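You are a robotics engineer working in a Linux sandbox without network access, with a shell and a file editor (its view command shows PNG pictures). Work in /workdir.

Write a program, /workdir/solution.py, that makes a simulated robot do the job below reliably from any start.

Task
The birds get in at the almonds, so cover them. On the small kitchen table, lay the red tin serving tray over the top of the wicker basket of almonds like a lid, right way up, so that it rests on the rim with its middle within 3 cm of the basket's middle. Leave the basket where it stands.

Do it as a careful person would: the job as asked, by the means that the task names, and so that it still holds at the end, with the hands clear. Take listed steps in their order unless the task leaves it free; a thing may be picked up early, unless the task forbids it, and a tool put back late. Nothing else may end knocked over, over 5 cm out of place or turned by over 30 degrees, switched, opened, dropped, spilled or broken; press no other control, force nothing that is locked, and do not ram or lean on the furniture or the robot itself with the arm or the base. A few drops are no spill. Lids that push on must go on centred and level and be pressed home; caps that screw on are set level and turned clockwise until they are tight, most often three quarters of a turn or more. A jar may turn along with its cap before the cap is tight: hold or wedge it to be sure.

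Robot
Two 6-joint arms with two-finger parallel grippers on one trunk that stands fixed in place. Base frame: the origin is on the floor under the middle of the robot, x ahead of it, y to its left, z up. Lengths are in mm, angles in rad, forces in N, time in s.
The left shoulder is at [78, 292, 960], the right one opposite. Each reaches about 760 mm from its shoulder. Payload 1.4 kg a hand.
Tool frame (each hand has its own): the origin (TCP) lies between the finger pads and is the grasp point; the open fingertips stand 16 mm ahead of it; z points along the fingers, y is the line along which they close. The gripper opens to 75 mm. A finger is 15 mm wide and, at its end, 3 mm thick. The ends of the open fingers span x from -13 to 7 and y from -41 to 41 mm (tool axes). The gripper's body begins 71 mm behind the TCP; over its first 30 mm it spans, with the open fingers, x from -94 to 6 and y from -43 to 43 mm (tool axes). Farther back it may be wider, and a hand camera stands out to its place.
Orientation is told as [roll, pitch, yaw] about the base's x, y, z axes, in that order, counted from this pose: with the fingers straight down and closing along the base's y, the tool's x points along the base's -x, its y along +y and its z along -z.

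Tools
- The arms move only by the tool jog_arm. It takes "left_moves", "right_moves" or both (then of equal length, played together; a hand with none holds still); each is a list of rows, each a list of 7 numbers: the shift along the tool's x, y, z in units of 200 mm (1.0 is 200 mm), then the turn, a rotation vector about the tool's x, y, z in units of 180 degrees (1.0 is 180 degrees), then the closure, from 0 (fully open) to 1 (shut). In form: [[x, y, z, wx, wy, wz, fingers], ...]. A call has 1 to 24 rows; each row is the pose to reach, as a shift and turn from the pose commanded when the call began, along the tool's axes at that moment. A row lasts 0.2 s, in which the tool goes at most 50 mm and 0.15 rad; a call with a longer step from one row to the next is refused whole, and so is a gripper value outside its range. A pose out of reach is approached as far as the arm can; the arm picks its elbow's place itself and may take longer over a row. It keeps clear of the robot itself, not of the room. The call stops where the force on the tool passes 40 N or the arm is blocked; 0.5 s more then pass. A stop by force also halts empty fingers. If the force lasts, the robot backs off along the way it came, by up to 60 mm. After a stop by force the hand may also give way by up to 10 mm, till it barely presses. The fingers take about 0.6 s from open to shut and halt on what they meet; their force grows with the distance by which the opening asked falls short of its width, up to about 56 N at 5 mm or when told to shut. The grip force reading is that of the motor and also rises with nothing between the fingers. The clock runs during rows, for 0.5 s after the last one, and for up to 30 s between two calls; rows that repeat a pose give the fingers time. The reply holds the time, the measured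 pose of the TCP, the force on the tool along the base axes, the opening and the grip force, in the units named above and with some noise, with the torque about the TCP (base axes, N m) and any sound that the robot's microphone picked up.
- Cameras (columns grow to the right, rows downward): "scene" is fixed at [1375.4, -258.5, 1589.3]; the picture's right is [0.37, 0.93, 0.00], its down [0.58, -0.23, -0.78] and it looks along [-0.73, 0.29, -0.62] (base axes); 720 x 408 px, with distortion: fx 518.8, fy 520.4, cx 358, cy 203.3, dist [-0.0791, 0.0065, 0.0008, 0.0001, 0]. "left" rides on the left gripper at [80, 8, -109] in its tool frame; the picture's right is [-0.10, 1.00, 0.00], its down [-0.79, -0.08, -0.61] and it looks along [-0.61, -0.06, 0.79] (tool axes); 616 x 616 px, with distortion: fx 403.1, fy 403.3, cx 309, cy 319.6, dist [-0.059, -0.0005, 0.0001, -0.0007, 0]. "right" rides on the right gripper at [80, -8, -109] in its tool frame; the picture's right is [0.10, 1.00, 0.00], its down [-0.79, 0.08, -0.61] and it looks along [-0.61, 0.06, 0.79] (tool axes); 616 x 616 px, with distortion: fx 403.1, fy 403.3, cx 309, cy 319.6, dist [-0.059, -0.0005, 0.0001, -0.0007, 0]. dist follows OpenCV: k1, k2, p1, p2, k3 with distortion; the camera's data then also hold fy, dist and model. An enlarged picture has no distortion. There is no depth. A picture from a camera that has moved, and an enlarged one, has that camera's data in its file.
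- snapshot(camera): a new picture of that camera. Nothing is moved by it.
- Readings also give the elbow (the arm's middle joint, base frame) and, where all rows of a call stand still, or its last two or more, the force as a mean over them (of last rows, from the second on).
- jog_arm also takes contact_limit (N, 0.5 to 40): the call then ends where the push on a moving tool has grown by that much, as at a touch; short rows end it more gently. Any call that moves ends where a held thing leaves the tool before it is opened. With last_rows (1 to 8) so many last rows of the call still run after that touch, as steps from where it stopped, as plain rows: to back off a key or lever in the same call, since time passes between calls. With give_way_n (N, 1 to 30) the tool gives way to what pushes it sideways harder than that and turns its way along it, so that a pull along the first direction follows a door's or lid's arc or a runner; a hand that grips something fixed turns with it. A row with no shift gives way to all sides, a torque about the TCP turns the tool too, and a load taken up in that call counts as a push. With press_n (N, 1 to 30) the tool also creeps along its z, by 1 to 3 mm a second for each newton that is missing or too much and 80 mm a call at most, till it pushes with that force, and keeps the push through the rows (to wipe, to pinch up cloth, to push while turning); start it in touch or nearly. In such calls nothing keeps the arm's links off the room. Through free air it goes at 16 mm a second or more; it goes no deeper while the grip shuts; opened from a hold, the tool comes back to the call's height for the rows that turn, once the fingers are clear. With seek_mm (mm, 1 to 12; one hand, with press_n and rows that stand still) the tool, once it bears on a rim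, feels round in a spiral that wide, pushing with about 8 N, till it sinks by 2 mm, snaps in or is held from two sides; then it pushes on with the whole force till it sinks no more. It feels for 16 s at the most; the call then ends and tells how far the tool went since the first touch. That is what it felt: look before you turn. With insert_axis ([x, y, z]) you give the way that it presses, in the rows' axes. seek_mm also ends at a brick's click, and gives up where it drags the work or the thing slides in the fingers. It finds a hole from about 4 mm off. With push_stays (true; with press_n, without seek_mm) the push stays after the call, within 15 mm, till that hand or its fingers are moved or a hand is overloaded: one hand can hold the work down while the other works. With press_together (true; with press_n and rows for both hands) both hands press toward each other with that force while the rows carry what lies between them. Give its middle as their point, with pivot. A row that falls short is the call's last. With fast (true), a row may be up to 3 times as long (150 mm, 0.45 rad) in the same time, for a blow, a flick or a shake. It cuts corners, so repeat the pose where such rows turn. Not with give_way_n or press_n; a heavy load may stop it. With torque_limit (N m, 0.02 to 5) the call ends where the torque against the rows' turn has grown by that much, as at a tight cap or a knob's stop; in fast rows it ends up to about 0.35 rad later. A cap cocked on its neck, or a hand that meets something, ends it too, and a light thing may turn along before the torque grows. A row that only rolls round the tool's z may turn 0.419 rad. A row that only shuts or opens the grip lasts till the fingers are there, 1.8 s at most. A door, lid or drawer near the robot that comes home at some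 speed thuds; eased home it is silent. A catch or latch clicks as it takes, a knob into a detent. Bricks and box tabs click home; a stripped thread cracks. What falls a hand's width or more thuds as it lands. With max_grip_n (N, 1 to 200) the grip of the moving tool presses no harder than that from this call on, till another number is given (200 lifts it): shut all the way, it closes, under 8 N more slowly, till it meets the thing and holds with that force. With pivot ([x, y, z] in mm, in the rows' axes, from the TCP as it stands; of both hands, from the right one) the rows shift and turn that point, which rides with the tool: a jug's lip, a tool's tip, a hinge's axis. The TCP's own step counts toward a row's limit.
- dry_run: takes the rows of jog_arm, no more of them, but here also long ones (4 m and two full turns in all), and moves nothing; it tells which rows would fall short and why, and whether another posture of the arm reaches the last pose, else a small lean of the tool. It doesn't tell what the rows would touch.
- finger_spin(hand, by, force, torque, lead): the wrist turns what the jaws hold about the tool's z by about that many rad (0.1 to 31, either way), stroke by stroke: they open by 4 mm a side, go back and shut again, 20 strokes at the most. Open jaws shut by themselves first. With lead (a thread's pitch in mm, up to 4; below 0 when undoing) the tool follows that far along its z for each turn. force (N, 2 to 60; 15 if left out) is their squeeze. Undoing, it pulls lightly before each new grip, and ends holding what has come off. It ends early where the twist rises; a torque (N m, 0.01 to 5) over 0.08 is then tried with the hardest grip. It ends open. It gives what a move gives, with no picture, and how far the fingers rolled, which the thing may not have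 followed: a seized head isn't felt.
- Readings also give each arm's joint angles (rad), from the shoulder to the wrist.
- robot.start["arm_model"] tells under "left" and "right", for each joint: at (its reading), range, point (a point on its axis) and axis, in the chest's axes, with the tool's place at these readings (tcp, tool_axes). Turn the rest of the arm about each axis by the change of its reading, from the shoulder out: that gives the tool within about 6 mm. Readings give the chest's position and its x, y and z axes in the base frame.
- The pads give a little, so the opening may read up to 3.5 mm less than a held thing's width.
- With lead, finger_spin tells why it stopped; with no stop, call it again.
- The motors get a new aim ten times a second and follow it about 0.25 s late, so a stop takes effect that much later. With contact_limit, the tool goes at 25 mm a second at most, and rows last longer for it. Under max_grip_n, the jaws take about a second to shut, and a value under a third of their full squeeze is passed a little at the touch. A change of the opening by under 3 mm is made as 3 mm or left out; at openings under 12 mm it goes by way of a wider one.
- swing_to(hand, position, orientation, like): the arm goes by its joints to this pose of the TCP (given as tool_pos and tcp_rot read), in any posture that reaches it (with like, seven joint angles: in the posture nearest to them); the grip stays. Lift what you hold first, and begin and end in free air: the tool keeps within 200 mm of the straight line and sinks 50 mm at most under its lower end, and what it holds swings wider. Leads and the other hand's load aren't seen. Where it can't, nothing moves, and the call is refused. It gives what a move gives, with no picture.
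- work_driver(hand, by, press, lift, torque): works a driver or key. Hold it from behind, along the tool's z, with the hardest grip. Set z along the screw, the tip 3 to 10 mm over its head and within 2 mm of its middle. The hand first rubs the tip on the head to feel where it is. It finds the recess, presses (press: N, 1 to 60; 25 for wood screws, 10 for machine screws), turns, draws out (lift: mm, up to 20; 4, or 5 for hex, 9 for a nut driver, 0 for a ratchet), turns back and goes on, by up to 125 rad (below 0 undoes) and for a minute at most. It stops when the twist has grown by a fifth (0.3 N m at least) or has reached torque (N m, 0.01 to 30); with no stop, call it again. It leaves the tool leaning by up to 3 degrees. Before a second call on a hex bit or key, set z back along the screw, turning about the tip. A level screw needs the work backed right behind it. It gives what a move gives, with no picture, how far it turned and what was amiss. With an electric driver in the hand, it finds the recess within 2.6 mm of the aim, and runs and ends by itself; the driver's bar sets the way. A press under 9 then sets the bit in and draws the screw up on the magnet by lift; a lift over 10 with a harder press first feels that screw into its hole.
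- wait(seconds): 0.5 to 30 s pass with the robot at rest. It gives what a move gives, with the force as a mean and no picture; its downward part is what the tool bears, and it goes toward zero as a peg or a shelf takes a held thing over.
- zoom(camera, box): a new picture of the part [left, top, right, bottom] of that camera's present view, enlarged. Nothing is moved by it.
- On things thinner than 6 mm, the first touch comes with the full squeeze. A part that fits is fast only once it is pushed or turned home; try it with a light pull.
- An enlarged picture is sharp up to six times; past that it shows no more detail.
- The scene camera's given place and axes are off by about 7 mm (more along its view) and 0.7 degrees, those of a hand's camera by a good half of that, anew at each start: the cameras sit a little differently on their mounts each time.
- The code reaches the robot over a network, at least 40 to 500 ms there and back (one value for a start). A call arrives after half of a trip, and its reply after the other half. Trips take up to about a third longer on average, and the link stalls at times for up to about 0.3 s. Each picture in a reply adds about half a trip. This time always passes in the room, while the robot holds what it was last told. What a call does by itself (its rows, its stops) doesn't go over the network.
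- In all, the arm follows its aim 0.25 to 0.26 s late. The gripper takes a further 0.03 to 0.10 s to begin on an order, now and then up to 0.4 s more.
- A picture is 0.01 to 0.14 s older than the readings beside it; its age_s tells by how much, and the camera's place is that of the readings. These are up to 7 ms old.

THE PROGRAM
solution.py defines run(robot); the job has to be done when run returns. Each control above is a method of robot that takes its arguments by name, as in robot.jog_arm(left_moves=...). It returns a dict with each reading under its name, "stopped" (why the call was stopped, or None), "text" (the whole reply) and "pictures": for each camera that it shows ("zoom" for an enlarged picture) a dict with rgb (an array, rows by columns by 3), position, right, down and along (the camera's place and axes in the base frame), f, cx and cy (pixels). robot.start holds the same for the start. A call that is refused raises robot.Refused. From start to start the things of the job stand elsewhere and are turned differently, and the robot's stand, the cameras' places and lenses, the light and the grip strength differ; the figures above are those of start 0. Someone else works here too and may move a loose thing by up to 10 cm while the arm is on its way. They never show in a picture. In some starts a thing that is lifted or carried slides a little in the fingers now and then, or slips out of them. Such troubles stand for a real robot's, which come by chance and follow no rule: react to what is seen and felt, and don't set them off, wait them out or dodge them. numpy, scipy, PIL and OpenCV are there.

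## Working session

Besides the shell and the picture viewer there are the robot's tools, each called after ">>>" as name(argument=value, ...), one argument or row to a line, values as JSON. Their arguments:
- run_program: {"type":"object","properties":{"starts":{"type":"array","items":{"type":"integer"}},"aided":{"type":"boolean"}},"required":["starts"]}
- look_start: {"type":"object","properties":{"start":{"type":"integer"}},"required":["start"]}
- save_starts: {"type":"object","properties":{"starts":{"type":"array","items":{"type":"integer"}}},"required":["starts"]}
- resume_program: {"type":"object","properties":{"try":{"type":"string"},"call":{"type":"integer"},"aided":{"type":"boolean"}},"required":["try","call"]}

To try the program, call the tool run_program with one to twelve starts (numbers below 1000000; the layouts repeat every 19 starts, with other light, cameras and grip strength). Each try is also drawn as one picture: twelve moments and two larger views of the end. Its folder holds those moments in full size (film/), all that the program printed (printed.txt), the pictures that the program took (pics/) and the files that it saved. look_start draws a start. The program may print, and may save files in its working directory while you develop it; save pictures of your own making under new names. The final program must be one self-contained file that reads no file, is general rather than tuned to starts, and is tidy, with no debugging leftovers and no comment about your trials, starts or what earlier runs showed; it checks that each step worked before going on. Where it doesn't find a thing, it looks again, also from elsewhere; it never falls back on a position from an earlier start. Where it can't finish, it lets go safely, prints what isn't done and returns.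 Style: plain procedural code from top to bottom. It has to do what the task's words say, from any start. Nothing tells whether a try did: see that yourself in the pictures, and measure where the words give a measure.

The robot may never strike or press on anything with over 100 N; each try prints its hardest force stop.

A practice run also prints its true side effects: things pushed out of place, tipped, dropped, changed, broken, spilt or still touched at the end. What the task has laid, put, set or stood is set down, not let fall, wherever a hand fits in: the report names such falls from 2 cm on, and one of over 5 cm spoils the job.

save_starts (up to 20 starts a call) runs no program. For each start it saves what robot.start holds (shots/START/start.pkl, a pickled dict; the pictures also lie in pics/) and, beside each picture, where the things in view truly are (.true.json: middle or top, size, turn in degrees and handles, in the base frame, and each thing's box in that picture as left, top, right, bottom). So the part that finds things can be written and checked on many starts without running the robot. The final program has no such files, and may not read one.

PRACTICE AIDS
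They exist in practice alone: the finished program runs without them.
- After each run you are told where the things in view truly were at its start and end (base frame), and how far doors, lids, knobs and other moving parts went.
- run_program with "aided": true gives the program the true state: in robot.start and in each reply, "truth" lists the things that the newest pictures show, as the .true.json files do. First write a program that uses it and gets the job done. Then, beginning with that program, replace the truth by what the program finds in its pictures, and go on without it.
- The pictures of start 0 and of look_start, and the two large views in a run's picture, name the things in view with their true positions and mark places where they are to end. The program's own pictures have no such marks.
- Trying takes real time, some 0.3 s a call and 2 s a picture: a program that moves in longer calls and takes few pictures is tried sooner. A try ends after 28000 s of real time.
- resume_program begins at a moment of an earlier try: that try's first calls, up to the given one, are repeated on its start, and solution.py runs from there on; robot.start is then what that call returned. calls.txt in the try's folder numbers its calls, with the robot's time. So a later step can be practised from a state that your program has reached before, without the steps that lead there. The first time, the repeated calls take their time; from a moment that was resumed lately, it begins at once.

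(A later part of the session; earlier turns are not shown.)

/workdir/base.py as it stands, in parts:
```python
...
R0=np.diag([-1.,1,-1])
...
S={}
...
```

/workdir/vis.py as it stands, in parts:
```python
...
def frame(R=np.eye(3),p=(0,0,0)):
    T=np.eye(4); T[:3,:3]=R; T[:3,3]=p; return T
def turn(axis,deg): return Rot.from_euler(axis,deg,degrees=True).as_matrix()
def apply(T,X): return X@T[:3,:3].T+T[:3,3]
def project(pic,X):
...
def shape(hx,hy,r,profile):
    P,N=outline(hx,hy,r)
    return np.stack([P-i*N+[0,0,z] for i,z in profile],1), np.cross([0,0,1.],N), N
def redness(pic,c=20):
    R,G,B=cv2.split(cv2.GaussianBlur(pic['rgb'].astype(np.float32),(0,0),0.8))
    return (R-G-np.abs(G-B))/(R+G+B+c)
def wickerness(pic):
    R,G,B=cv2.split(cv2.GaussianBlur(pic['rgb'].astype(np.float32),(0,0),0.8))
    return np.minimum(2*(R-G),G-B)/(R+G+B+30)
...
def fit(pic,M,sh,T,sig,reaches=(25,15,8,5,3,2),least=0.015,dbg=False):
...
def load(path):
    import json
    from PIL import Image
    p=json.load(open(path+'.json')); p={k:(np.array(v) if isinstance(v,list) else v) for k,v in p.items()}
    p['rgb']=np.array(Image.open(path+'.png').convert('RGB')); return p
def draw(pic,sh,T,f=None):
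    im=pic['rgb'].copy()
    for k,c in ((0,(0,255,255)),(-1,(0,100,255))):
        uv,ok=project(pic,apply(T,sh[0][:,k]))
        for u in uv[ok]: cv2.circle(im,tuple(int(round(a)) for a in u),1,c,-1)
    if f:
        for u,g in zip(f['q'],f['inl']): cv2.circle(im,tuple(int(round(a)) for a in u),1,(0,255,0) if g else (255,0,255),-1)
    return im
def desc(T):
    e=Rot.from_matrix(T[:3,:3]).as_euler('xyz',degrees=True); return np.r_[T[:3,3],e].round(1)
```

```bash
cd /workdir; cat > t3.py <<'E'
from vis import *
import glob,json,pickle
np.set_printoptions(precision=1,suppress=True,linewidth=200)
sh=shape(109,159,28,[(0,21.5),(2,2)])
s=pickle.load(open('shots/3/start.pkl','rb')); R0=np.diag([-1.,1,-1])
def cam(p): return frame(np.c_[p['right'],p['down'],p['along']],p['position'])
H=frame(Rot.from_euler('xyz',s['right_tcp_rot']).as_matrix()@R0,s['right_tool_pos'])
mount=np.linalg.inv(H)@cam(s['pictures']['right']); print(mount[:3,3])
T=frame(turn('z',46),(622,20,760)); ims=[]; G=None
for n in (3,7,10,13,16,19,21,24,29):
    p=load(f'runs/003_start3/pics/{n:03d}_right'); H=cam(p)@np.linalg.inv(mount)
    if n==16: T=T@frame(turn('y',-8),(-12,-3,15))
    if n>16: T=H@G
    o=fit(p,redness(p),sh,T,(20,20,15,4,4,4) if n in(3,16) else (5,5,3,1.5,1.5,1.5)); T=o['T']; G=np.linalg.inv(H)@T
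    K=np.linalg.inv(G)
    print(n,desc(T),o['n'],o['seen'],o['sd'],'tip in tray',apply(K,np.array([0,0,16.])),'z axis',np.degrees(np.arcsin(K[:2,2])))
    ims.append(draw(p,sh,T,o))
for n,T in ((14,frame(turn('z',46),(622,20,760))),(17,frame(turn('z',42)@turn('y',-8),(619,10,775))),(30,frame(turn('z',42),(604,1,820)))):
    p=load(f'runs/003_start3/pics/{n:03d}_scene'); o=fit(p,redness(p),sh,T,(20,20,15,4,4,4)); print(n,desc(o['T']),o['n'],o['seen'],o['sd'])
cv2.imwrite('m.png',np.hstack([ims[0],ims[1],ims[-1]])[...,::-1])
E
python3 t3.py
```

```text
[  80.8   -8.7 -108.7]
3 [633.8  29.8 773.3  -1.4   0.3  49.1] 48 82 [8.8 3.  6.6 2.3 1.1 1.3] tip in tray [-171.9  -31.6   71.7] z axis [15.5  0.1]
7 [638.   27.6 777.1  -3.6  -1.3  48.1] 50 93 [3.5 2.9 2.5 1.4 1.  0.5] tip in tray [-115.7    8.9   33.2] z axis [14.   2.6]
10 [635.7  25.5 776.4  -3.5  -2.3  48.1] 48 90 [3.7 3.2 2.4 1.3 1.  0.5] tip in tray [-115.3   10.2    4.7] z axis [12.6  2.7]
13 [635.9  26.5 776.1  -3.5  -3.6  48.2] 49 89 [3.7 3.1 2.4 1.2 0.9 0.5] tip in tray [-115.5    9.9    4.5] z axis [11.5  2.6]
16 [636.8  14.1 787.5  -2.6 -15.5  46.8] 53 90 [6.5 4.8 8.3 2.4 2.4 1. ] tip in tray [-108.7   15.5   16.1] z axis [-0.6  2. ]
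19 [627.4   6.4 785.5  -1.9 -12.4  46.1] 52 90 [3.  2.5 2.4 1.  0.7 0.4] tip in tray [-108.6   15.6   16.3] z axis [-0.7  1.9]
21 [624.7   5.3 794.   -1.5 -11.6  46. ] 53 90 [3.  2.5 2.4 1.  0.7 0.3] tip in tray [-108.7   16.1   16.5] z axis [-0.7  1.8]
24 [623.8   4.3 808.7  -1.4 -11.4  45.9] 53 91 [2.9 2.3 2.4 1.  0.7 0.3] tip in tray [-108.6   15.7   16.6] z axis [-0.8  1.8]
29 [625.    4.8 834.3  -1.6 -11.7  46. ] 52 90 [3.  2.5 2.4 1.  0.7 0.3] tip in tray [-108.7   15.9   16.4] z axis [-0.7  1.8]
14 [612.2  16.4 736.5   0.1   0.4  45.5] 171 200 [1.  0.7 1.6 0.3 0.4 0.2]
17 [616.    4.6 762.   -0.1  -9.8  42.3] 153 200 [1.6 1.  2.4 0.4 0.5 0.2]
30 [596.3  -2.4 798.9   0.3  -2.8  41.9] 167 200 [1.2 0.7 1.7 0.3 0.4 0.2]
```

View /workdir/m.png

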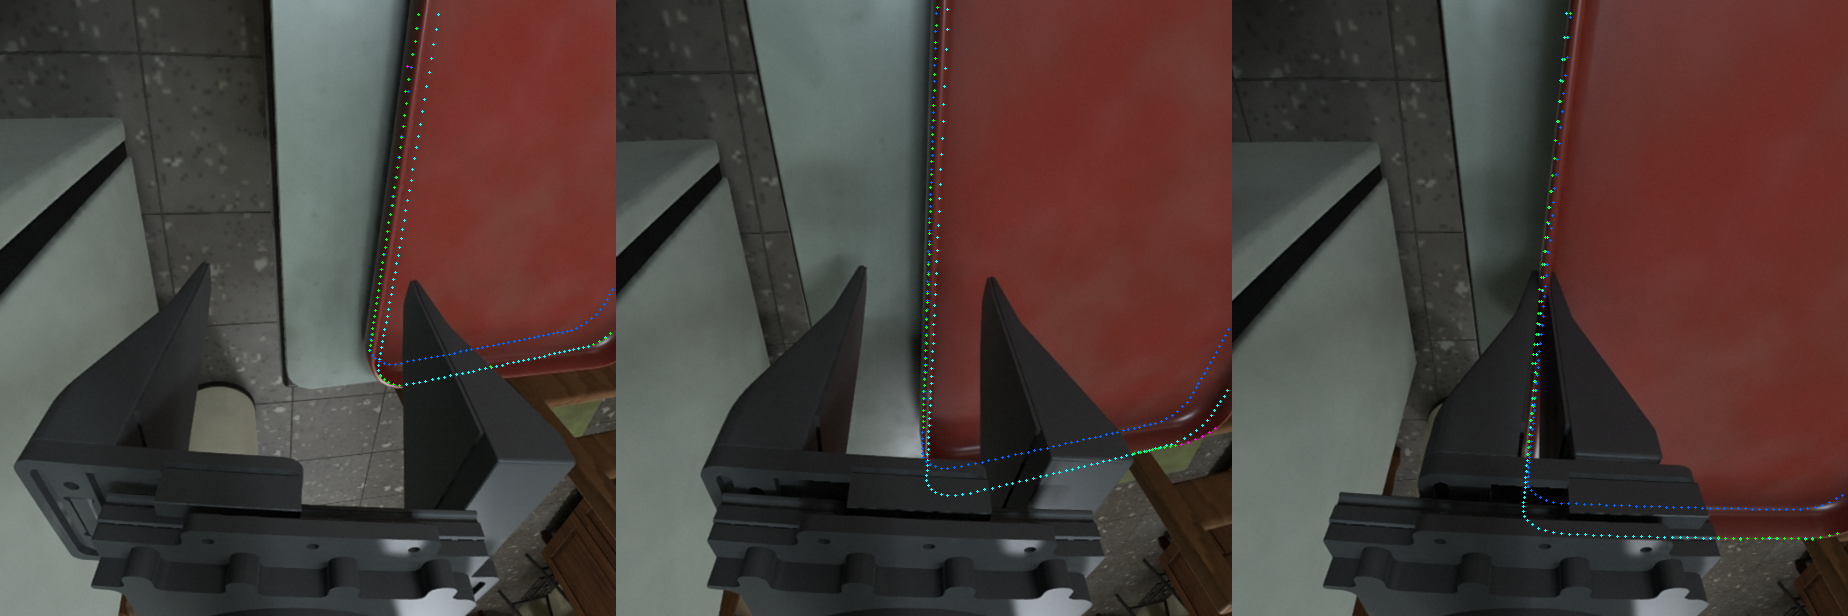

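```bash
cd /workdir; cat > t4.py <<'E'
from vis import *
import pickle
np.set_printoptions(precision=1,suppress=True,linewidth=200)
R0=np.diag([-1.,1,-1]); tiles=[]
for i in range(12):
  s=pickle.load(open(f'shots/{i}/start.pkl','rb')); row=[]
  for h in ('left','right'):
    p=s['pictures'][h]; H=frame(Rot.from_euler('xyz',s[h+'_tcp_rot']).as_matrix()@R0,s[h+'_tool_pos'])
    if h=='left': print(i,apply(np.linalg.inv(H),p['position']),H[:3,:3].T@p['along']*100,p['f'],p['cx'],p['cy'],p['dist'][0],s[h+'_opening'])
    for y in (-37.5,37.5):
        im=np.clip((p['rgb']/255.)**0.6*255,0,255).astype(np.uint8)
        uv,_=project(p,apply(H,np.array([[7,y,16],[-13,y,16.],[7,y,-30]])))
        x0,y0=int(uv[0,0])-40,int(uv[0,1])-25
        t=cv2.resize(im[y0:y0+90,x0:x0+80],None,fx=2.5,fy=2.5,interpolation=cv2.INTER_CUBIC)
        for u in uv: cv2.circle(t,(int((u[0]-x0+.5)*2.5),int((u[1]-y0+.5)*2.5)),2,(255,255,0),-1)
        row.append(t)
  tiles.append(np.hstack(row))
cv2.imwrite('m.png',np.hstack([np.vstack(tiles[:4]),np.vstack(tiles[4:8])])[...,::-1])
E
python3 t4.py
```

```text
0 [  80.4    8.4 -110.5] [-61.   -5.8  79. ] 403.1 309.0 319.6 -0.059 75.0
1 [  80.5    8.7 -110.4] [-60.9  -6.   79.1] 403.1 309.0 319.6 -0.059 75.0
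2 [  80.7    8.2 -110.2] [-61.   -5.9  79. ] 403.1 309.0 319.6 -0.059 75.0
3 [  80.     7.  -110.1] [-61.   -5.8  79. ] 403.1 309.0 319.6 -0.059 74.9
4 [  79.7    8.8 -111.1] [-60.9  -6.   79.1] 403.1 309.0 319.6 -0.059 75.0
5 [  80.6    8.3 -110.4] [-60.9  -5.9  79.1] 403.1 309.0 319.6 -0.059 75.0
6 [  80.4    8.3 -110.2] [-61.  -6.  79.] 403.1 309.0 319.6 -0.059 74.9
7 [  79.1    7.7 -110.7] [-61.  -6.  79.] 403.1 309.0 319.6 -0.059 75.0
8 [  80.6    7.  -110.5] [-61.   -5.9  79. ] 403.1 309.0 319.6 -0.059 75.0
9 [  80.2    7.2 -110.1] [-61.   -5.9  79. ] 403.1 309.0 319.6 -0.059 74.9
10 [  79.9    8.5 -110.7] [-60.9  -5.9  79.1] 403.1 309.0 319.6 -0.059 74.9
11 [  80.2    6.8 -110.8] [-60.9  -6.   79.1] 403.1 309.0 319.6 -0.059 75.0
```

View /workdir/m.png

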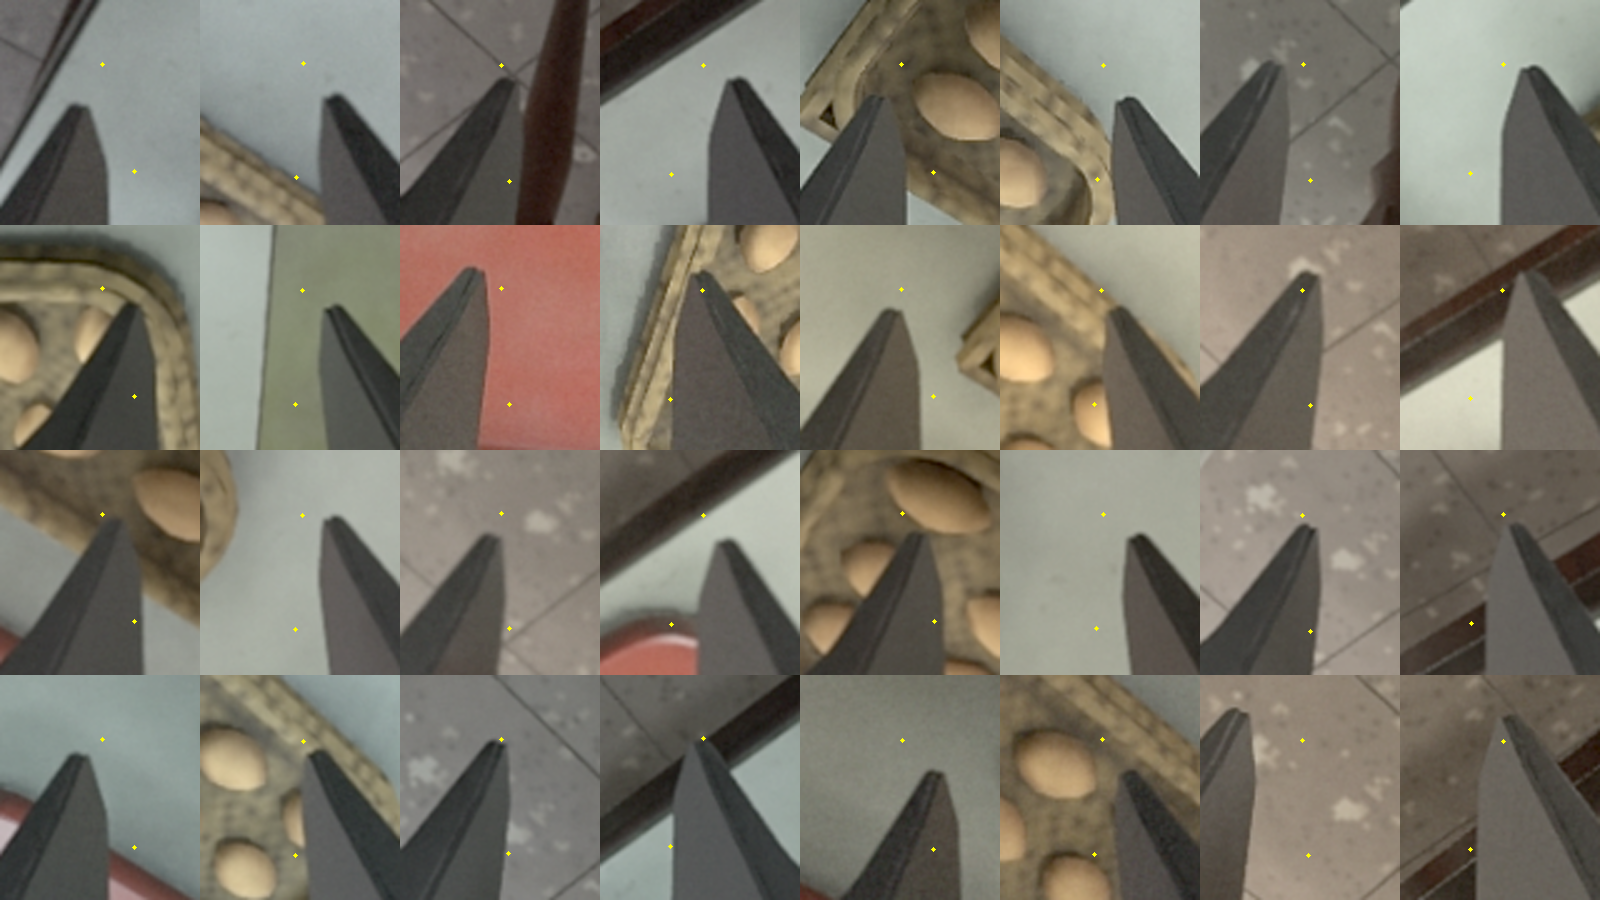

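```bash
cd /workdir; cat > t5.py <<'E'
from vis import *
import pickle
from scipy.optimize import minimize
np.set_printoptions(precision=2,suppress=True,linewidth=200)
R0=np.diag([-1.,1,-1])
D=[]
for i in range(59):
  s=pickle.load(open(f'shots/{i}/start.pkl','rb'))
  for h in ('left','right'):
    p=dict(s['pictures'][h]); R=Rot.from_euler('xyz',s[h+'_tcp_rot']).as_matrix()@R0
    pos=R.T@(p['position']-s[h+'_tool_pos'])
    for k in ('right','down','along'): p[k]=R.T@p[k]
    p['pos0']=pos; p['position']=np.array([80,8 if h=='left' else -8,-109.])
    L=cv2.GaussianBlur(np.log(p['rgb'][180:420,120:500].astype(np.float32)+12),(0,0),1.2)
    p['g']=(cv2.Sobel(L,-1,1,0)/8,cv2.Sobel(L,-1,0,1)/8); p['h']=h; p['rgb']=np.broadcast_to(0,(616,616,3)); D.append(p)
for h in ('left','right'): print(h,[np.mean([p[k] for p in D if p['h']==h],0).round(4).tolist() for k in ('pos0','right','down','along')])
def model(a):
    pts=np.array([[a[0],a[1],-12],[a[2],40.5,a[3]],[a[2],37.5,a[3]],[a[4],37.5,a[5]],[a[6],37.5,0]])
    X=[];Tn=[]
    for sgn in (1,-1):
        P=pts*[1,sgn,1]
        for k,n in enumerate((16,5,10,10)):
            t=(np.arange(n)+.5)/n; X.append(P[k]+t[:,None]*(P[k+1]-P[k])); Tn.append(np.tile(P[k+1]-P[k],(n,1)))
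    return np.vstack(X),np.vstack(Tn)
def score(p,X,Tn,sh):
    t=project(p,X+.01*Tn)[0]-project(p,X)[0]; t/=np.linalg.norm(t,axis=1,keepdims=True)
    uv=(project(p,X[None]-sh[:,None])[0]-[120,180]).astype(np.float32)
    gx,gy=[cv2.remap(g,uv,None,cv2.INTER_LINEAR) for g in p['g']]
    return np.sqrt(np.abs(gx*t[:,1,None]-gy*t[:,0,None]).mean(-1)).mean(1)
def grid(r,s): a=np.arange(-r,r+.01,s); return np.stack(np.meshgrid(a,a,a),-1).reshape(-1,3)
def best(p,X,Tn,c=None):
    if c is None: g=grid(10,1.); c=g[np.argmax(score(p,X,Tn,g))]
    g=c+grid(1.5,.25); s=score(p,X,Tn,g); return g[np.argmax(s)],s.max()
a=np.array([8,50,4,15,-6,15,-18.]); C=[None]*len(D)
for it in range(5):
    X,Tn=model(a); o=[best(p,X,Tn,c if it not in(1,3) else None) for p,c in zip(D,C)]; C=np.array([x[0] for x in o]); S=np.array([x[1] for x in o])
    print(it,a,C[::2].mean(0),C[1::2].mean(0),C.std(0),S.mean(),S.min(),flush=True)
    m=np.median(C,0)*[1,0,1]; C=C-m; a=a-[m[0],0,m[0],m[2],m[0],m[2],m[0]]
    a=minimize(lambda a:-np.mean([score(p,*model(a),c[None]) for p,c in zip(D[:60],C)]),a,method='Nelder-Mead',options=dict(maxfev=350,initial_simplex=np.r_[[a],a+np.eye(7)*1.5])).x
print(a,np.abs(C).max(0)); pickle.dump((a,C,S),open('fing.pkl','wb'))
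X,Tn=model(a); tiles=[]
for k in list(np.argsort(S)[:6])+list(np.argsort(-np.abs(C).max(1))[:6]):
    p=D[k]; im=load(f"shots/{k//2}/pics/000_{p['h']}")['rgb']; im=cv2.resize(((im[220:360,160:460]/255.)**.6*255).astype(np.uint8),None,fx=2,fy=2)
    for u in project(p,X-C[k])[0]: cv2.circle(im,(int((u[0]-160+.5)*2),int((u[1]-220+.5)*2)),1,(255,255,0),-1)
    tiles.append(im)
cv2.imwrite('m.png',np.vstack([np.hstack(tiles[k:k+3]) for k in (0,3,6,9)])[...,::-1])
E
time python3 t5.py
```

```text
left [[79.98, 7.8869, -110.5318], [-0.0973, 0.9953, 0.0001], [-0.7871, -0.0769, -0.6121], [-0.6092, -0.0597, 0.7908]]
right [[80.0365, -8.0223, -108.5581], [0.0975, 0.9952, 0.0], [-0.7872, 0.0772, -0.6119], [-0.609, 0.0597, 0.7909]]
0 [  8.  50.   4.  15.  -6.  15. -18.] [ 0.03 -0.25 -0.39] [-0.17 -0.11  1.32] [4.24 2.77 4.48] 0.3101367950758479 0.24512856680874698
1 [  3.84  45.79   4.36  14.87  -7.07  12.05 -16.77] [-0.93 -0.17 -1.21] [-1.6  -0.06 -0.72] [3.47 2.69 4.09] 0.4480862405526587 0.3275411313449422
2 [  5.74  45.51   6.05  15.32  -5.02  15.06 -18.08] [ 0.3  -0.19  0.31] [-0.4  -0.06  0.86] [3.47 2.67 4.08] 0.45690680415669005 0.33605795106242703
3 [  5.85  45.41   6.05  15.41  -4.89  15.37 -18.11] [ 0.27 -0.19  0.47] [-0.43 -0.05  1.06] [3.46 2.67 4.07] 0.4568485797028003 0.33563219522897536
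4 [  5.82  45.37   6.07  15.12  -4.85  15.11 -18.06] [ 0.27 -0.19  0.22] [-0.44 -0.06  0.79] [3.46 2.67 4.07] 0.4571000678323346 0.3361503452074353
[  5.9   45.29   6.06  15.12  -4.86  15.1  -18.04] [ 9.75  8.5  10.5 ]
real	1m22.680s
user	1m17.707s
sys	0m9.083s
```

View /workdir/m.png

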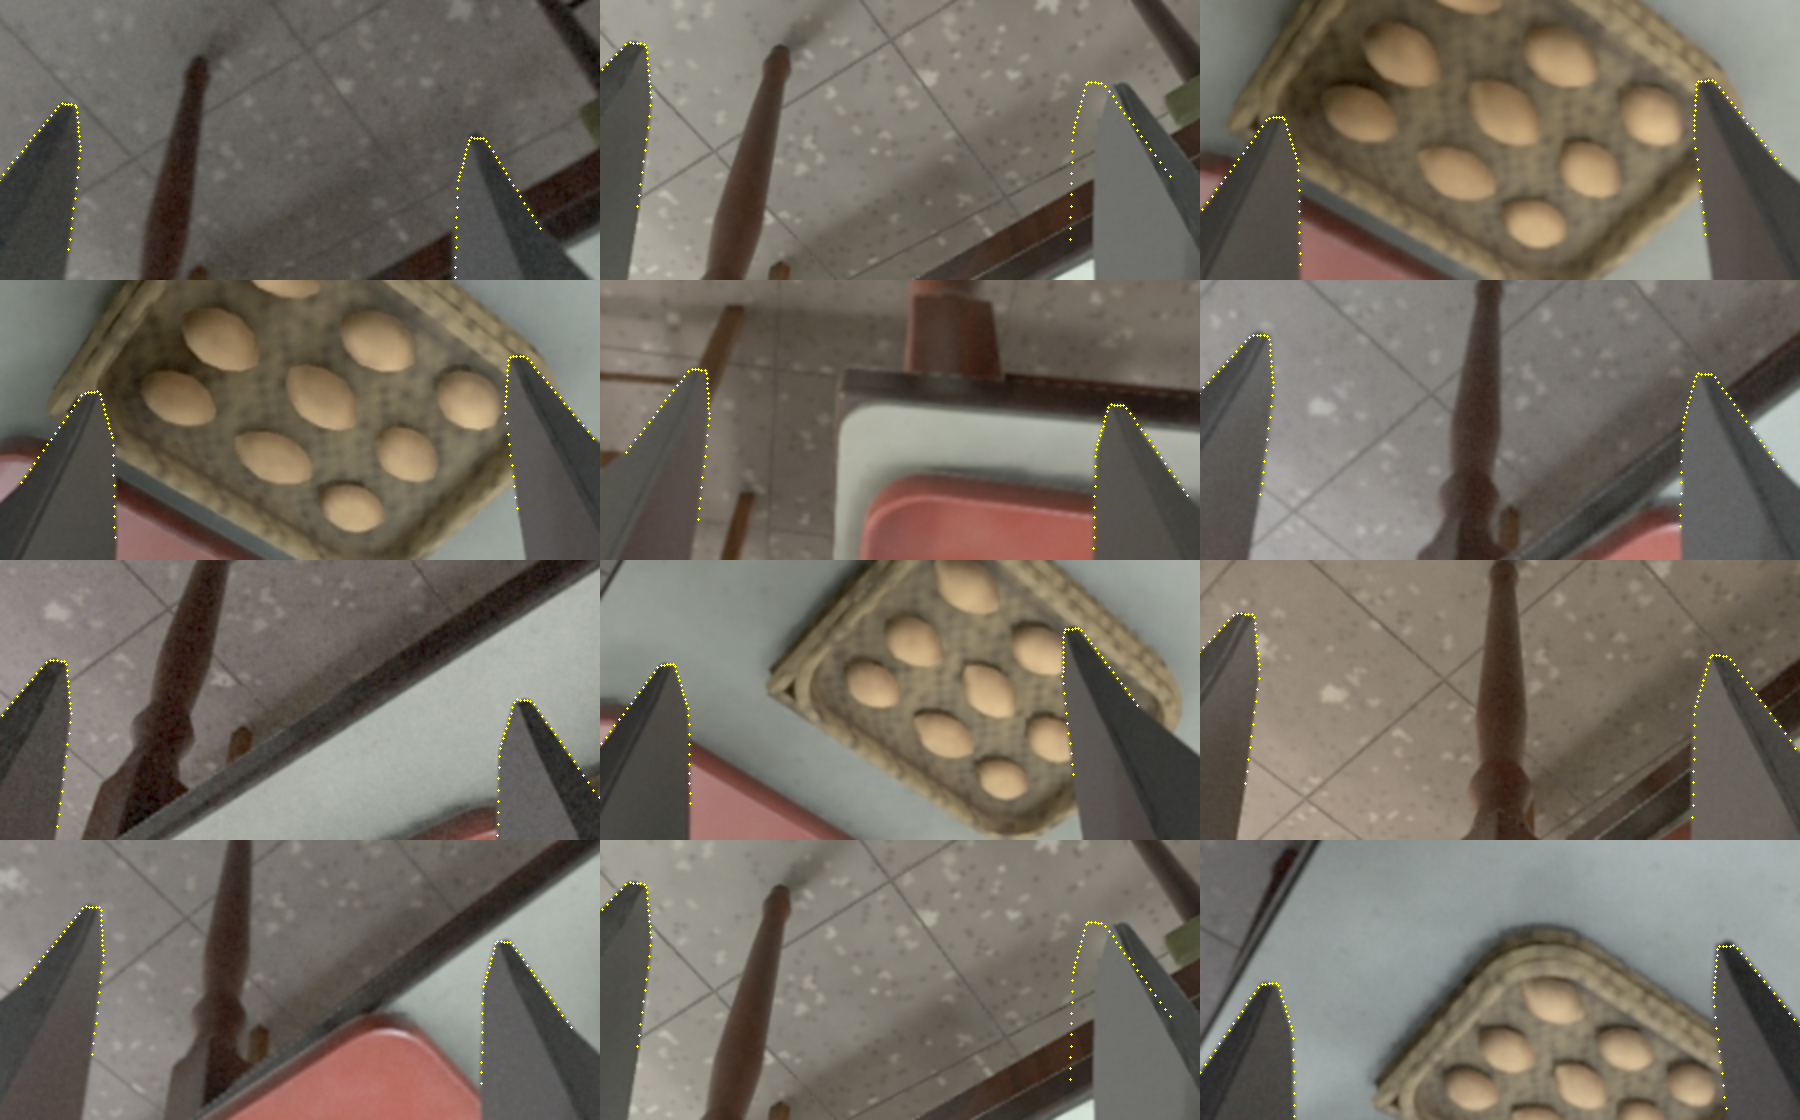

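```bash
cd /workdir; cat >> vis.py <<'E'
def rounded_distance(x,y,hx,hy,r):
    a,b=np.abs(x)-hx+r,np.abs(y)-hy+r
    return np.hypot(np.maximum(a,0),np.maximum(b,0))+np.minimum(np.maximum(a,b),0)-r
def search(pic,M,size,z,inner,outer,count,px=6.):
    xs=np.arange(50,1100,px); ys=np.arange(-850,750,px)
    uv,ok=project(pic,np.stack(np.broadcast_arrays(xs[None],ys[:,None],z),-1))
    top=(cv2.remap(cv2.GaussianBlur(M,(0,0),1.),uv.astype(np.float32),None,cv2.INTER_LINEAR)*ok).astype(np.float32)
    n=int((np.hypot(*size[:2])+outer)/px); g=np.arange(-n,n+1)*px
    yaws=np.arange(-90,90,4.); S=[]
    for a in np.radians(yaws):
        d=rounded_distance(g[None]*np.cos(a)+g[:,None]*np.sin(a),g[:,None]*np.cos(a)-g[None]*np.sin(a),*size)
        i,o=(d<0)&(d>-inner),(d>3)&(d<outer)
        S.append(cv2.filter2D(top,-1,(i/i.sum()-o/o.sum()).astype(np.float32),borderType=cv2.BORDER_CONSTANT))
    S=np.array(S); best=S.max(0); out=[]
    for _ in range(count):
        i,j=np.unravel_index(np.argmax(best),best.shape)
        out.append((best[i,j],frame(turn('z',yaws[np.argmax(S[:,i,j])]),(xs[j],ys[i],0))))
        best[np.hypot(xs[None]-xs[j],ys[:,None]-ys[i])<70]=-9
    return out
def balance(pic):
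    rgb=pic['rgb'].reshape(-1,3).astype(float)[::7]; lum=rgb.sum(1); sat=np.ptp(rgb,axis=1)/(rgb.max(1)+1)
    pale=rgb[(lum>np.percentile(lum,60))&(sat<.35)&(rgb.max(1)<250)]
    grey=np.median(pale/pale.mean(1,keepdims=True),0)
    return np.array([.99,1.03,.98])/grey
E
cat > t6.py <<'E'
from vis import *
import json,time,sys
np.set_printoptions(precision=1,suppress=True,linewidth=200)
sh=shape(109,159,28,[(0,21.5),(2,2)]); bs=shape(85,65,28,[(2,27),(0,23),(6,4)])
E=[];B=[];tiles=[]
for i in range(59):
    p=load(f'shots/{i}/pics/000_scene'); th=json.load(open(f'shots/{i}/pics/000_scene.true.json'))['things']
    g=balance(p); p['rgb']=p['rgb']*g
    t0=time.time(); M=redness(p); c=search(p,np.clip(M,0,.3),(109,159,28),775,15,20,2)
    T=c[0][1]; T[2,3]=760
    o=fit(p,M,sh,T,(30,30,20,3,3,5)); 
    M=wickerness(p); b=search(p,np.clip(M,-.03,.2),(85,65,28),780,50,25,3); os=[]
    for s,T in b:
        T[2,3]=760; os.append(fit(p,M,bs,T,(15,15,.1,.01,.01,5),reaches=(15,10,6,4),least=.008))
    ob=os[0]; flat=fit(p,redness(p),sh,frame(turn('z',desc(o['T'])[5]),[*o['T'][:2,3],760]),(30,30,.1,.01,.01,5))
    et=flat['T'][:2,3]-th[0]['centre'][:2]; eb=ob['T'][:2,3]-th[1]['centre'][:2]; E.append(eb-et); B.append(desc(ob['T'])[5]-th[1]['yaw'])
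    if c[1][0]>.5*c[0][0] or b[1][0]>.6*b[0][0] or np.linalg.norm(eb-et)>9 or i<2: print(i,g*100,np.array([x[0] for x in c])*100,et,o['n'],o['seen'],'|',np.array([x[0] for x in b])*100,[(x['n'],x['seen']) if x else None for x in os],eb-et,round(B[-1],1),round(time.time()-t0,1))
print(np.mean(E,0),np.std(E,0),np.abs(E).max(0),np.mean(B),np.std(B))
E
python3 t6.py
```

```text
0 [ 97.4 100.3 102.3] [19.7  9.2] [-2.4 -0.4] 200 200 | [9.5 7.4 3.8] [(44, 104), (45, 104), (12, 104)] [ 0.1 -3.6] 4.1 0.6
1 [102.2  97.9 100.2] [19.2  9.2] [-6.7 -1. ] 197 200 | [10.   3.6  2.9] [(53, 104), None, (13, 104)] [ 5. -6.] 1.0 0.6
2 [ 94.8  99.4 107. ] [20.  10.6] [-13.8   9. ] 171 172 | [11.6  6.2  5.4] [(52, 104), (28, 104), (33, 104)] [-1.6 -6.1] 0.1 0.7
4 [ 99.9  97.9 102.7] [14.7  7.6] [-14.9  -4.3] 191 200 | [10.7  3.8  3.5] [(40, 104), None, None] [-3.1  3. ] -0.7 0.7
6 [ 94.7  99.4 106.9] [16.5 10. ] [-1.5  4.7] 183 200 | [9.1 6.  4.4] [(50, 104), (40, 104), (13, 104)] [-10.6   6.1] -2.0 0.6
8 [ 96.7  99.8 103.8] [20.   9.8] [-3.4  9.5] 200 200 | [9.4 6.1 6. ] [(50, 104), (31, 104), (42, 104)] [-6.1  0. ] 0.0 0.6
9 [101.9  98.8  99.5] [16.   9.3] [ 4.9 -7.2] 141 147 | [11.1  6.1  5.2] [(40, 104), (27, 104), (31, 104)] [ 5.1 -2.8] -3.4 0.6
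10 [ 99.   99.1 102. ] [16.1  8.7] [-0.8  6.9] 179 200 | [8.1 4.3 4.3] [(66, 104), (12, 104), (37, 104)] [2.5 2.2] -4.2 0.6
11 [ 99.4 100.1 100.4] [16.9  9.6] [-4.4 -2. ] 173 200 | [8.5 4.4 3.3] [(55, 104), (12, 104), None] [0.1 2.4] -0.1 0.6
12 [ 94.8  99.9 105.9] [20.8  9.9] [ 16.9 -18.4] 199 200 | [10.   6.1  5.4] [(52, 104), (33, 104), (28, 104)] [-0.8 -3. ] -0.3 0.6
13 [ 93.3  99.5 108.3] [20.4 10.1] [-2.6 -5.2] 175 177 | [9.4 9.1 7.4] [(45, 104), (49, 104), (43, 104)] [ -2.4 -27.8] -90.3 0.6
14 [ 99.  100.9  99.9] [18.4  9.7] [10.2  3.6] 150 150 | [10.   5.9  5.7] [(52, 104), (29, 104), (29, 104)] [-2.3 -3.9] -0.3 0.6
15 [ 97.   99.  104.3] [16.4  8.6] [-7.9 -5.2] 147 151 | [10.7  7.6  4.4] [(42, 104), (39, 104), (28, 104)] [-6.6  2. ] -0.6 0.6
16 [ 97.2  99.9 103.5] [11.5  7. ] [-2.9 -7.1] 169 200 | [9.6 6.6 3.8] [(48, 104), (29, 104), (35, 104)] [-6.7  5.9] -1.7 0.7
17 [ 99.9  98.3 102.1] [16.2  9.2] [-7.1 -0.3] 168 194 | [8.6 8.1 6.5] [(36, 104), (43, 104), (43, 104)] [-12.7  12.5] -0.9 0.7
18 [100.3  99.4 100.3] [11.5  7.2] [-9.  -7.8] 179 200 | [9.1 3.8 3.5] [(46, 104), (13, 104), None] [-6.9 10.2] -0.3 0.6
20 [ 94.2  99.2 107.4] [19.3  9.7] [-16.7   0.5] 188 200 | [9.  7.7 4.8] [(41, 104), (30, 104), (27, 104)] [-1.7 11.1] 0.2 0.7
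21 [ 96.2  98.9 105.2] [21.9 10.2] [-3.9  3.2] 175 200 | [10.   6.7  4.8] [(46, 104), (19, 104), (27, 104)] [ 2.9 -8.2] 0.0 0.7
22 [ 96.5 100.  104.1] [15.1  7.7] [ 2.  -7.8] 184 200 | [10.7  3.6  3.4] [(52, 104), None, None] [ 0.1 -7.1] 4.6 0.6
23 [ 98.  100.6 101.5] [18.9  9. ] [-12.5  10.2] 192 200 | [8.9 7.7 6.9] [(47, 104), (40, 104), (41, 104)] [-11.1 -27. ] -88.7 0.7
24 [101.6 100.   98.6] [22.9 10.9] [-4.1 11.4] 193 200 | [10.6  4.8  4.6] [(48, 104), (15, 87), (16, 71)] [ 3.6 -9.2] -0.2 0.6
25 [100.8  99.9  99.4] [18.4  9.6] [-3.5 -3.4] 152 170 | [9.3 6.  5.8] [(47, 104), (45, 104), (29, 104)] [-3.5 -2.7] -0.2 0.6
26 [ 98.1  97.9 104.4] [9.1 7.3] [7.  1.3] 195 200 | [9.7 3.8 3.6] [(33, 104), None, None] [1.5 3.1] -7.1 0.6
27 [ 96.3  98.5 106.1] [20.   9.7] [6.6 4.8] 171 176 | [9.6 9.2 8.4] [(51, 104), (40, 104), (38, 104)] [-2.4 -1.2] 0.3 0.6
30 [ 96.3 101.1 102.5] [22.3 10.2] [-1.6 -4.4] 194 200 | [10.5  5.7  5.1] [(25, 104), (29, 104), (28, 104)] [6.5 7.8] -5.8 0.6
31 [ 98.2  98.8 103.3] [19.5 10.1] [ 3.7 10.2] 184 200 | [9.2 8.7 8.3] [(44, 104), (52, 104), (40, 104)] [-273.4 -338.7] -37.4 0.7
32 [100.1 100.4  99.6] [19.2 10.8] [-7.8 10.3] 168 200 | [8.9 6.  5.2] [(48, 104), (29, 104), (43, 104)] [-6.9  3.2] 0.2 0.7
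33 [103.2  98.6  98.2] [17.   9.5] [-9.7  3.7] 143 174 | [8.3 7.6 5.9] [(46, 104), (34, 104), (21, 104)] [-10.7   2.6] 0.4 0.6
34 [ 97.5 100.4 102.5] [19.2  9.7] [15.4 -5. ] 177 179 | [10.4  8.8  6.3] [(65, 104), (37, 104), (39, 104)] [ 1.3 -4.9] -2.2 0.6
35 [ 97.2  99.6 103.5] [15.6  9.4] [-10.8   5.4] 184 200 | [8.9 8.7 4.7] [(49, 104), (47, 104), (26, 104)] [-322.7 -444.6] -44.4 0.7
36 [100.2  98.8 101. ] [20.2 10. ] [  3.9 -13. ] 165 182 | [9.5 6.3 6.2] [(48, 104), (27, 104), (31, 104)] [-7.4  8.4] -0.2 0.6
37 [ 98.6 100.5 100.8] [18.2 10.2] [-5.6  9.2] 186 200 | [8.5 8.4 6.1] [(46, 104), (47, 104), (26, 104)] [-285.2 -439.3] -50.6 0.6
38 [ 97.9  98.2 104.3] [16.3  8.1] [ 17.7 -13.4] 186 186 | [10.5  7.9  5.1] [(48, 104), (34, 104), (37, 104)] [-0.5 -0.8] -0.6 0.7
39 [ 97.8  99.7 102.5] [16.3  8. ] [ -9.1 -19.5] 159 200 | [9.4 9.2 7.7] [(73, 104), (47, 104), (46, 104)] [-240.2   57.1] -89.4 0.6
41 [ 99.  100.7 100.2] [18.9  9.2] [ 0. -0.] 191 200 | [9.4 7.1 5.2] [(52, 104), (39, 104), (34, 104)] [-4.3  0.3] -0.9 0.6
42 [ 98.1  99.9 102.3] [12.4  7.2] [-22.7  15.3] 186 200 | [9.3 3.8 3.4] [(41, 104), (9, 104), None] [-2.8  1.1] -7.8 0.6
43 [ 93.5 100.7 106.7] [18.  10.2] [18.5  9.1] 148 148 | [9.9 6.8 5.8] [(52, 104), (22, 104), (38, 104)] [-1.2 -2.3] 0.5 0.6
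44 [ 96.   98.6 106.1] [16.6  9.1] [-13.4 -18.1] 191 200 | [7.7 6.8 6.7] [(50, 104), (46, 104), (30, 104)] [-10.3   5.1] -0.8 0.5
45 [ 99.4  99.1 101.5] [20.2  9.1] [19.8  5.1] 188 200 | [10.4  7.3  6.8] [(74, 104), (42, 104), (12, 104)] [  8.2 -11.1] -0.9 0.4
46 [ 96.6 100.  103.8] [15.4  8.5] [ 6.5 -9.5] 145 161 | [10.7  6.8  5.5] [(46, 104), (34, 104), (36, 104)] [-4.4  0.5] -0.1 0.5
48 [ 99.3  98.7 101.8] [21.7 10.1] [ 7.6 -9.9] 183 200 | [9.5 6.2 5.4] [(23, 104), (29, 104), (33, 104)] [-2.3 -6.8] -4.4 0.5
49 [ 99.3 100.5 100.2] [13.7  7.3] [-6.2  3. ] 200 200 | [9.8 3.6 3.1] [(49, 104), None, (12, 104)] [-0.6  6. ] -0.8 0.5
50 [ 99.4  99.6 101.1] [19.9 10.2] [ -0.3 -11.3] 185 200 | [8.2 8.  6.6] [(52, 104), (32, 104), (44, 104)] [-6.3 -0.8] -0.1 0.5
51 [ 98.8 100.1 101.1] [17.   8.5] [-1.2 11.3] 176 186 | [10.8  4.1  3.8] [(48, 104), (29, 104), (29, 104)] [-6.3  0.1] 1.1 0.5
53 [106.   97.6  96.6] [18.8 10.4] [ 5.6 -0.3] 154 154 | [9.4 6.  5.8] [(51, 104), (32, 104), (28, 104)] [-4.1 -1.2] -0.2 0.5
54 [100.   98.5 101.8] [17.6  9.6] [5.4 3. ] 145 164 | [9.7 6.1 5.8] [(48, 104), (31, 104), (30, 104)] [ 1.1 -5.3] -0.1 0.5
55 [ 95.7  99.3 105.5] [20.2 10.1] [ 17.1 -14.2] 187 200 | [10.2  8.3  4.5] [(48, 104), (43, 104), (29, 104)] [ 2.1 -0.5] -0.5 0.5
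56 [ 93.6 100.7 106.9] [12.2  7.2] [  3.5 -19.3] 180 200 | [10.1  3.5  3.5] [(46, 104), (13, 104), (10, 104)] [-4.9  6.5] 0.4 0.5
57 [ 96.8  98.9 104.7] [19.2 11. ] [-17.4   5.4] 155 157 | [8.8 5.8 5.5] [(51, 104), (38, 104), (30, 104)] [-10.4  -1.1] 1.0 0.5
58 [ 94.7  99.4 106.6] [21.5  9.8] [-4.8 -8.2] 200 200 | [10.   4.2  3.3] [(49, 104), (10, 104), None] [-5.6  9.2] 0.5 0.5
[-20.9 -20.9] [70.6 90.8] [322.7 444.6] -7.440677966101695 21.369851396135267
```

```bash
cd /workdir; cat > t7.py <<'E'
from vis import *
import json
rows=[]
for i in (13,17,23,31,39,44,26,32):
    p=load(f'shots/{i}/pics/000_scene'); th=json.load(open(f'shots/{i}/pics/000_scene.true.json'))['things']
    p['rgb']=(p['rgb']*balance(p)).astype(np.float32); c=np.array(th[1]['centre']); g=np.arange(-160,160,1.5)
    X=np.stack(np.broadcast_arrays(g[None],g[:,None],0),-1)@turn('z',th[1]['yaw']).T+[c[0],c[1],780]
    uv=project(p,X)[0].astype(np.float32); rm=lambda M:cv2.remap(M.astype(np.float32),uv,None,cv2.INTER_LINEAR)
    R,G,B=cv2.split(cv2.GaussianBlur(p['rgb'],(0,0),.8)); S=R+G+B+20
    def show(x,k): return cv2.applyColorMap(np.clip(x*k+40,0,255).astype(np.uint8),cv2.COLORMAP_TURBO)[...,::-1]
    w2=np.clip(np.minimum(np.minimum(G-B,4*(R-G)),3*(G-B)-1.5*(R-G))/S,0,1)
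    a=rm(np.maximum(np.minimum(R-B,3*(R-G)),0)); dog=(cv2.GaussianBlur(a,(0,0),6/1.5)-cv2.GaussianBlur(a,(0,0),16/1.5))/(cv2.GaussianBlur(a,(0,0),16/1.5)+10)
    rows.append(np.vstack([np.clip(rm(p['rgb'])*1.5,0,255).astype(np.uint8),show(rm(wickerness(p)),1000),show(rm(w2),1000),show(dog,400)]))
cv2.imwrite('m.png',np.hstack(rows)[...,::-1])
E
python3 t7.py
```

```text
(no output)
```

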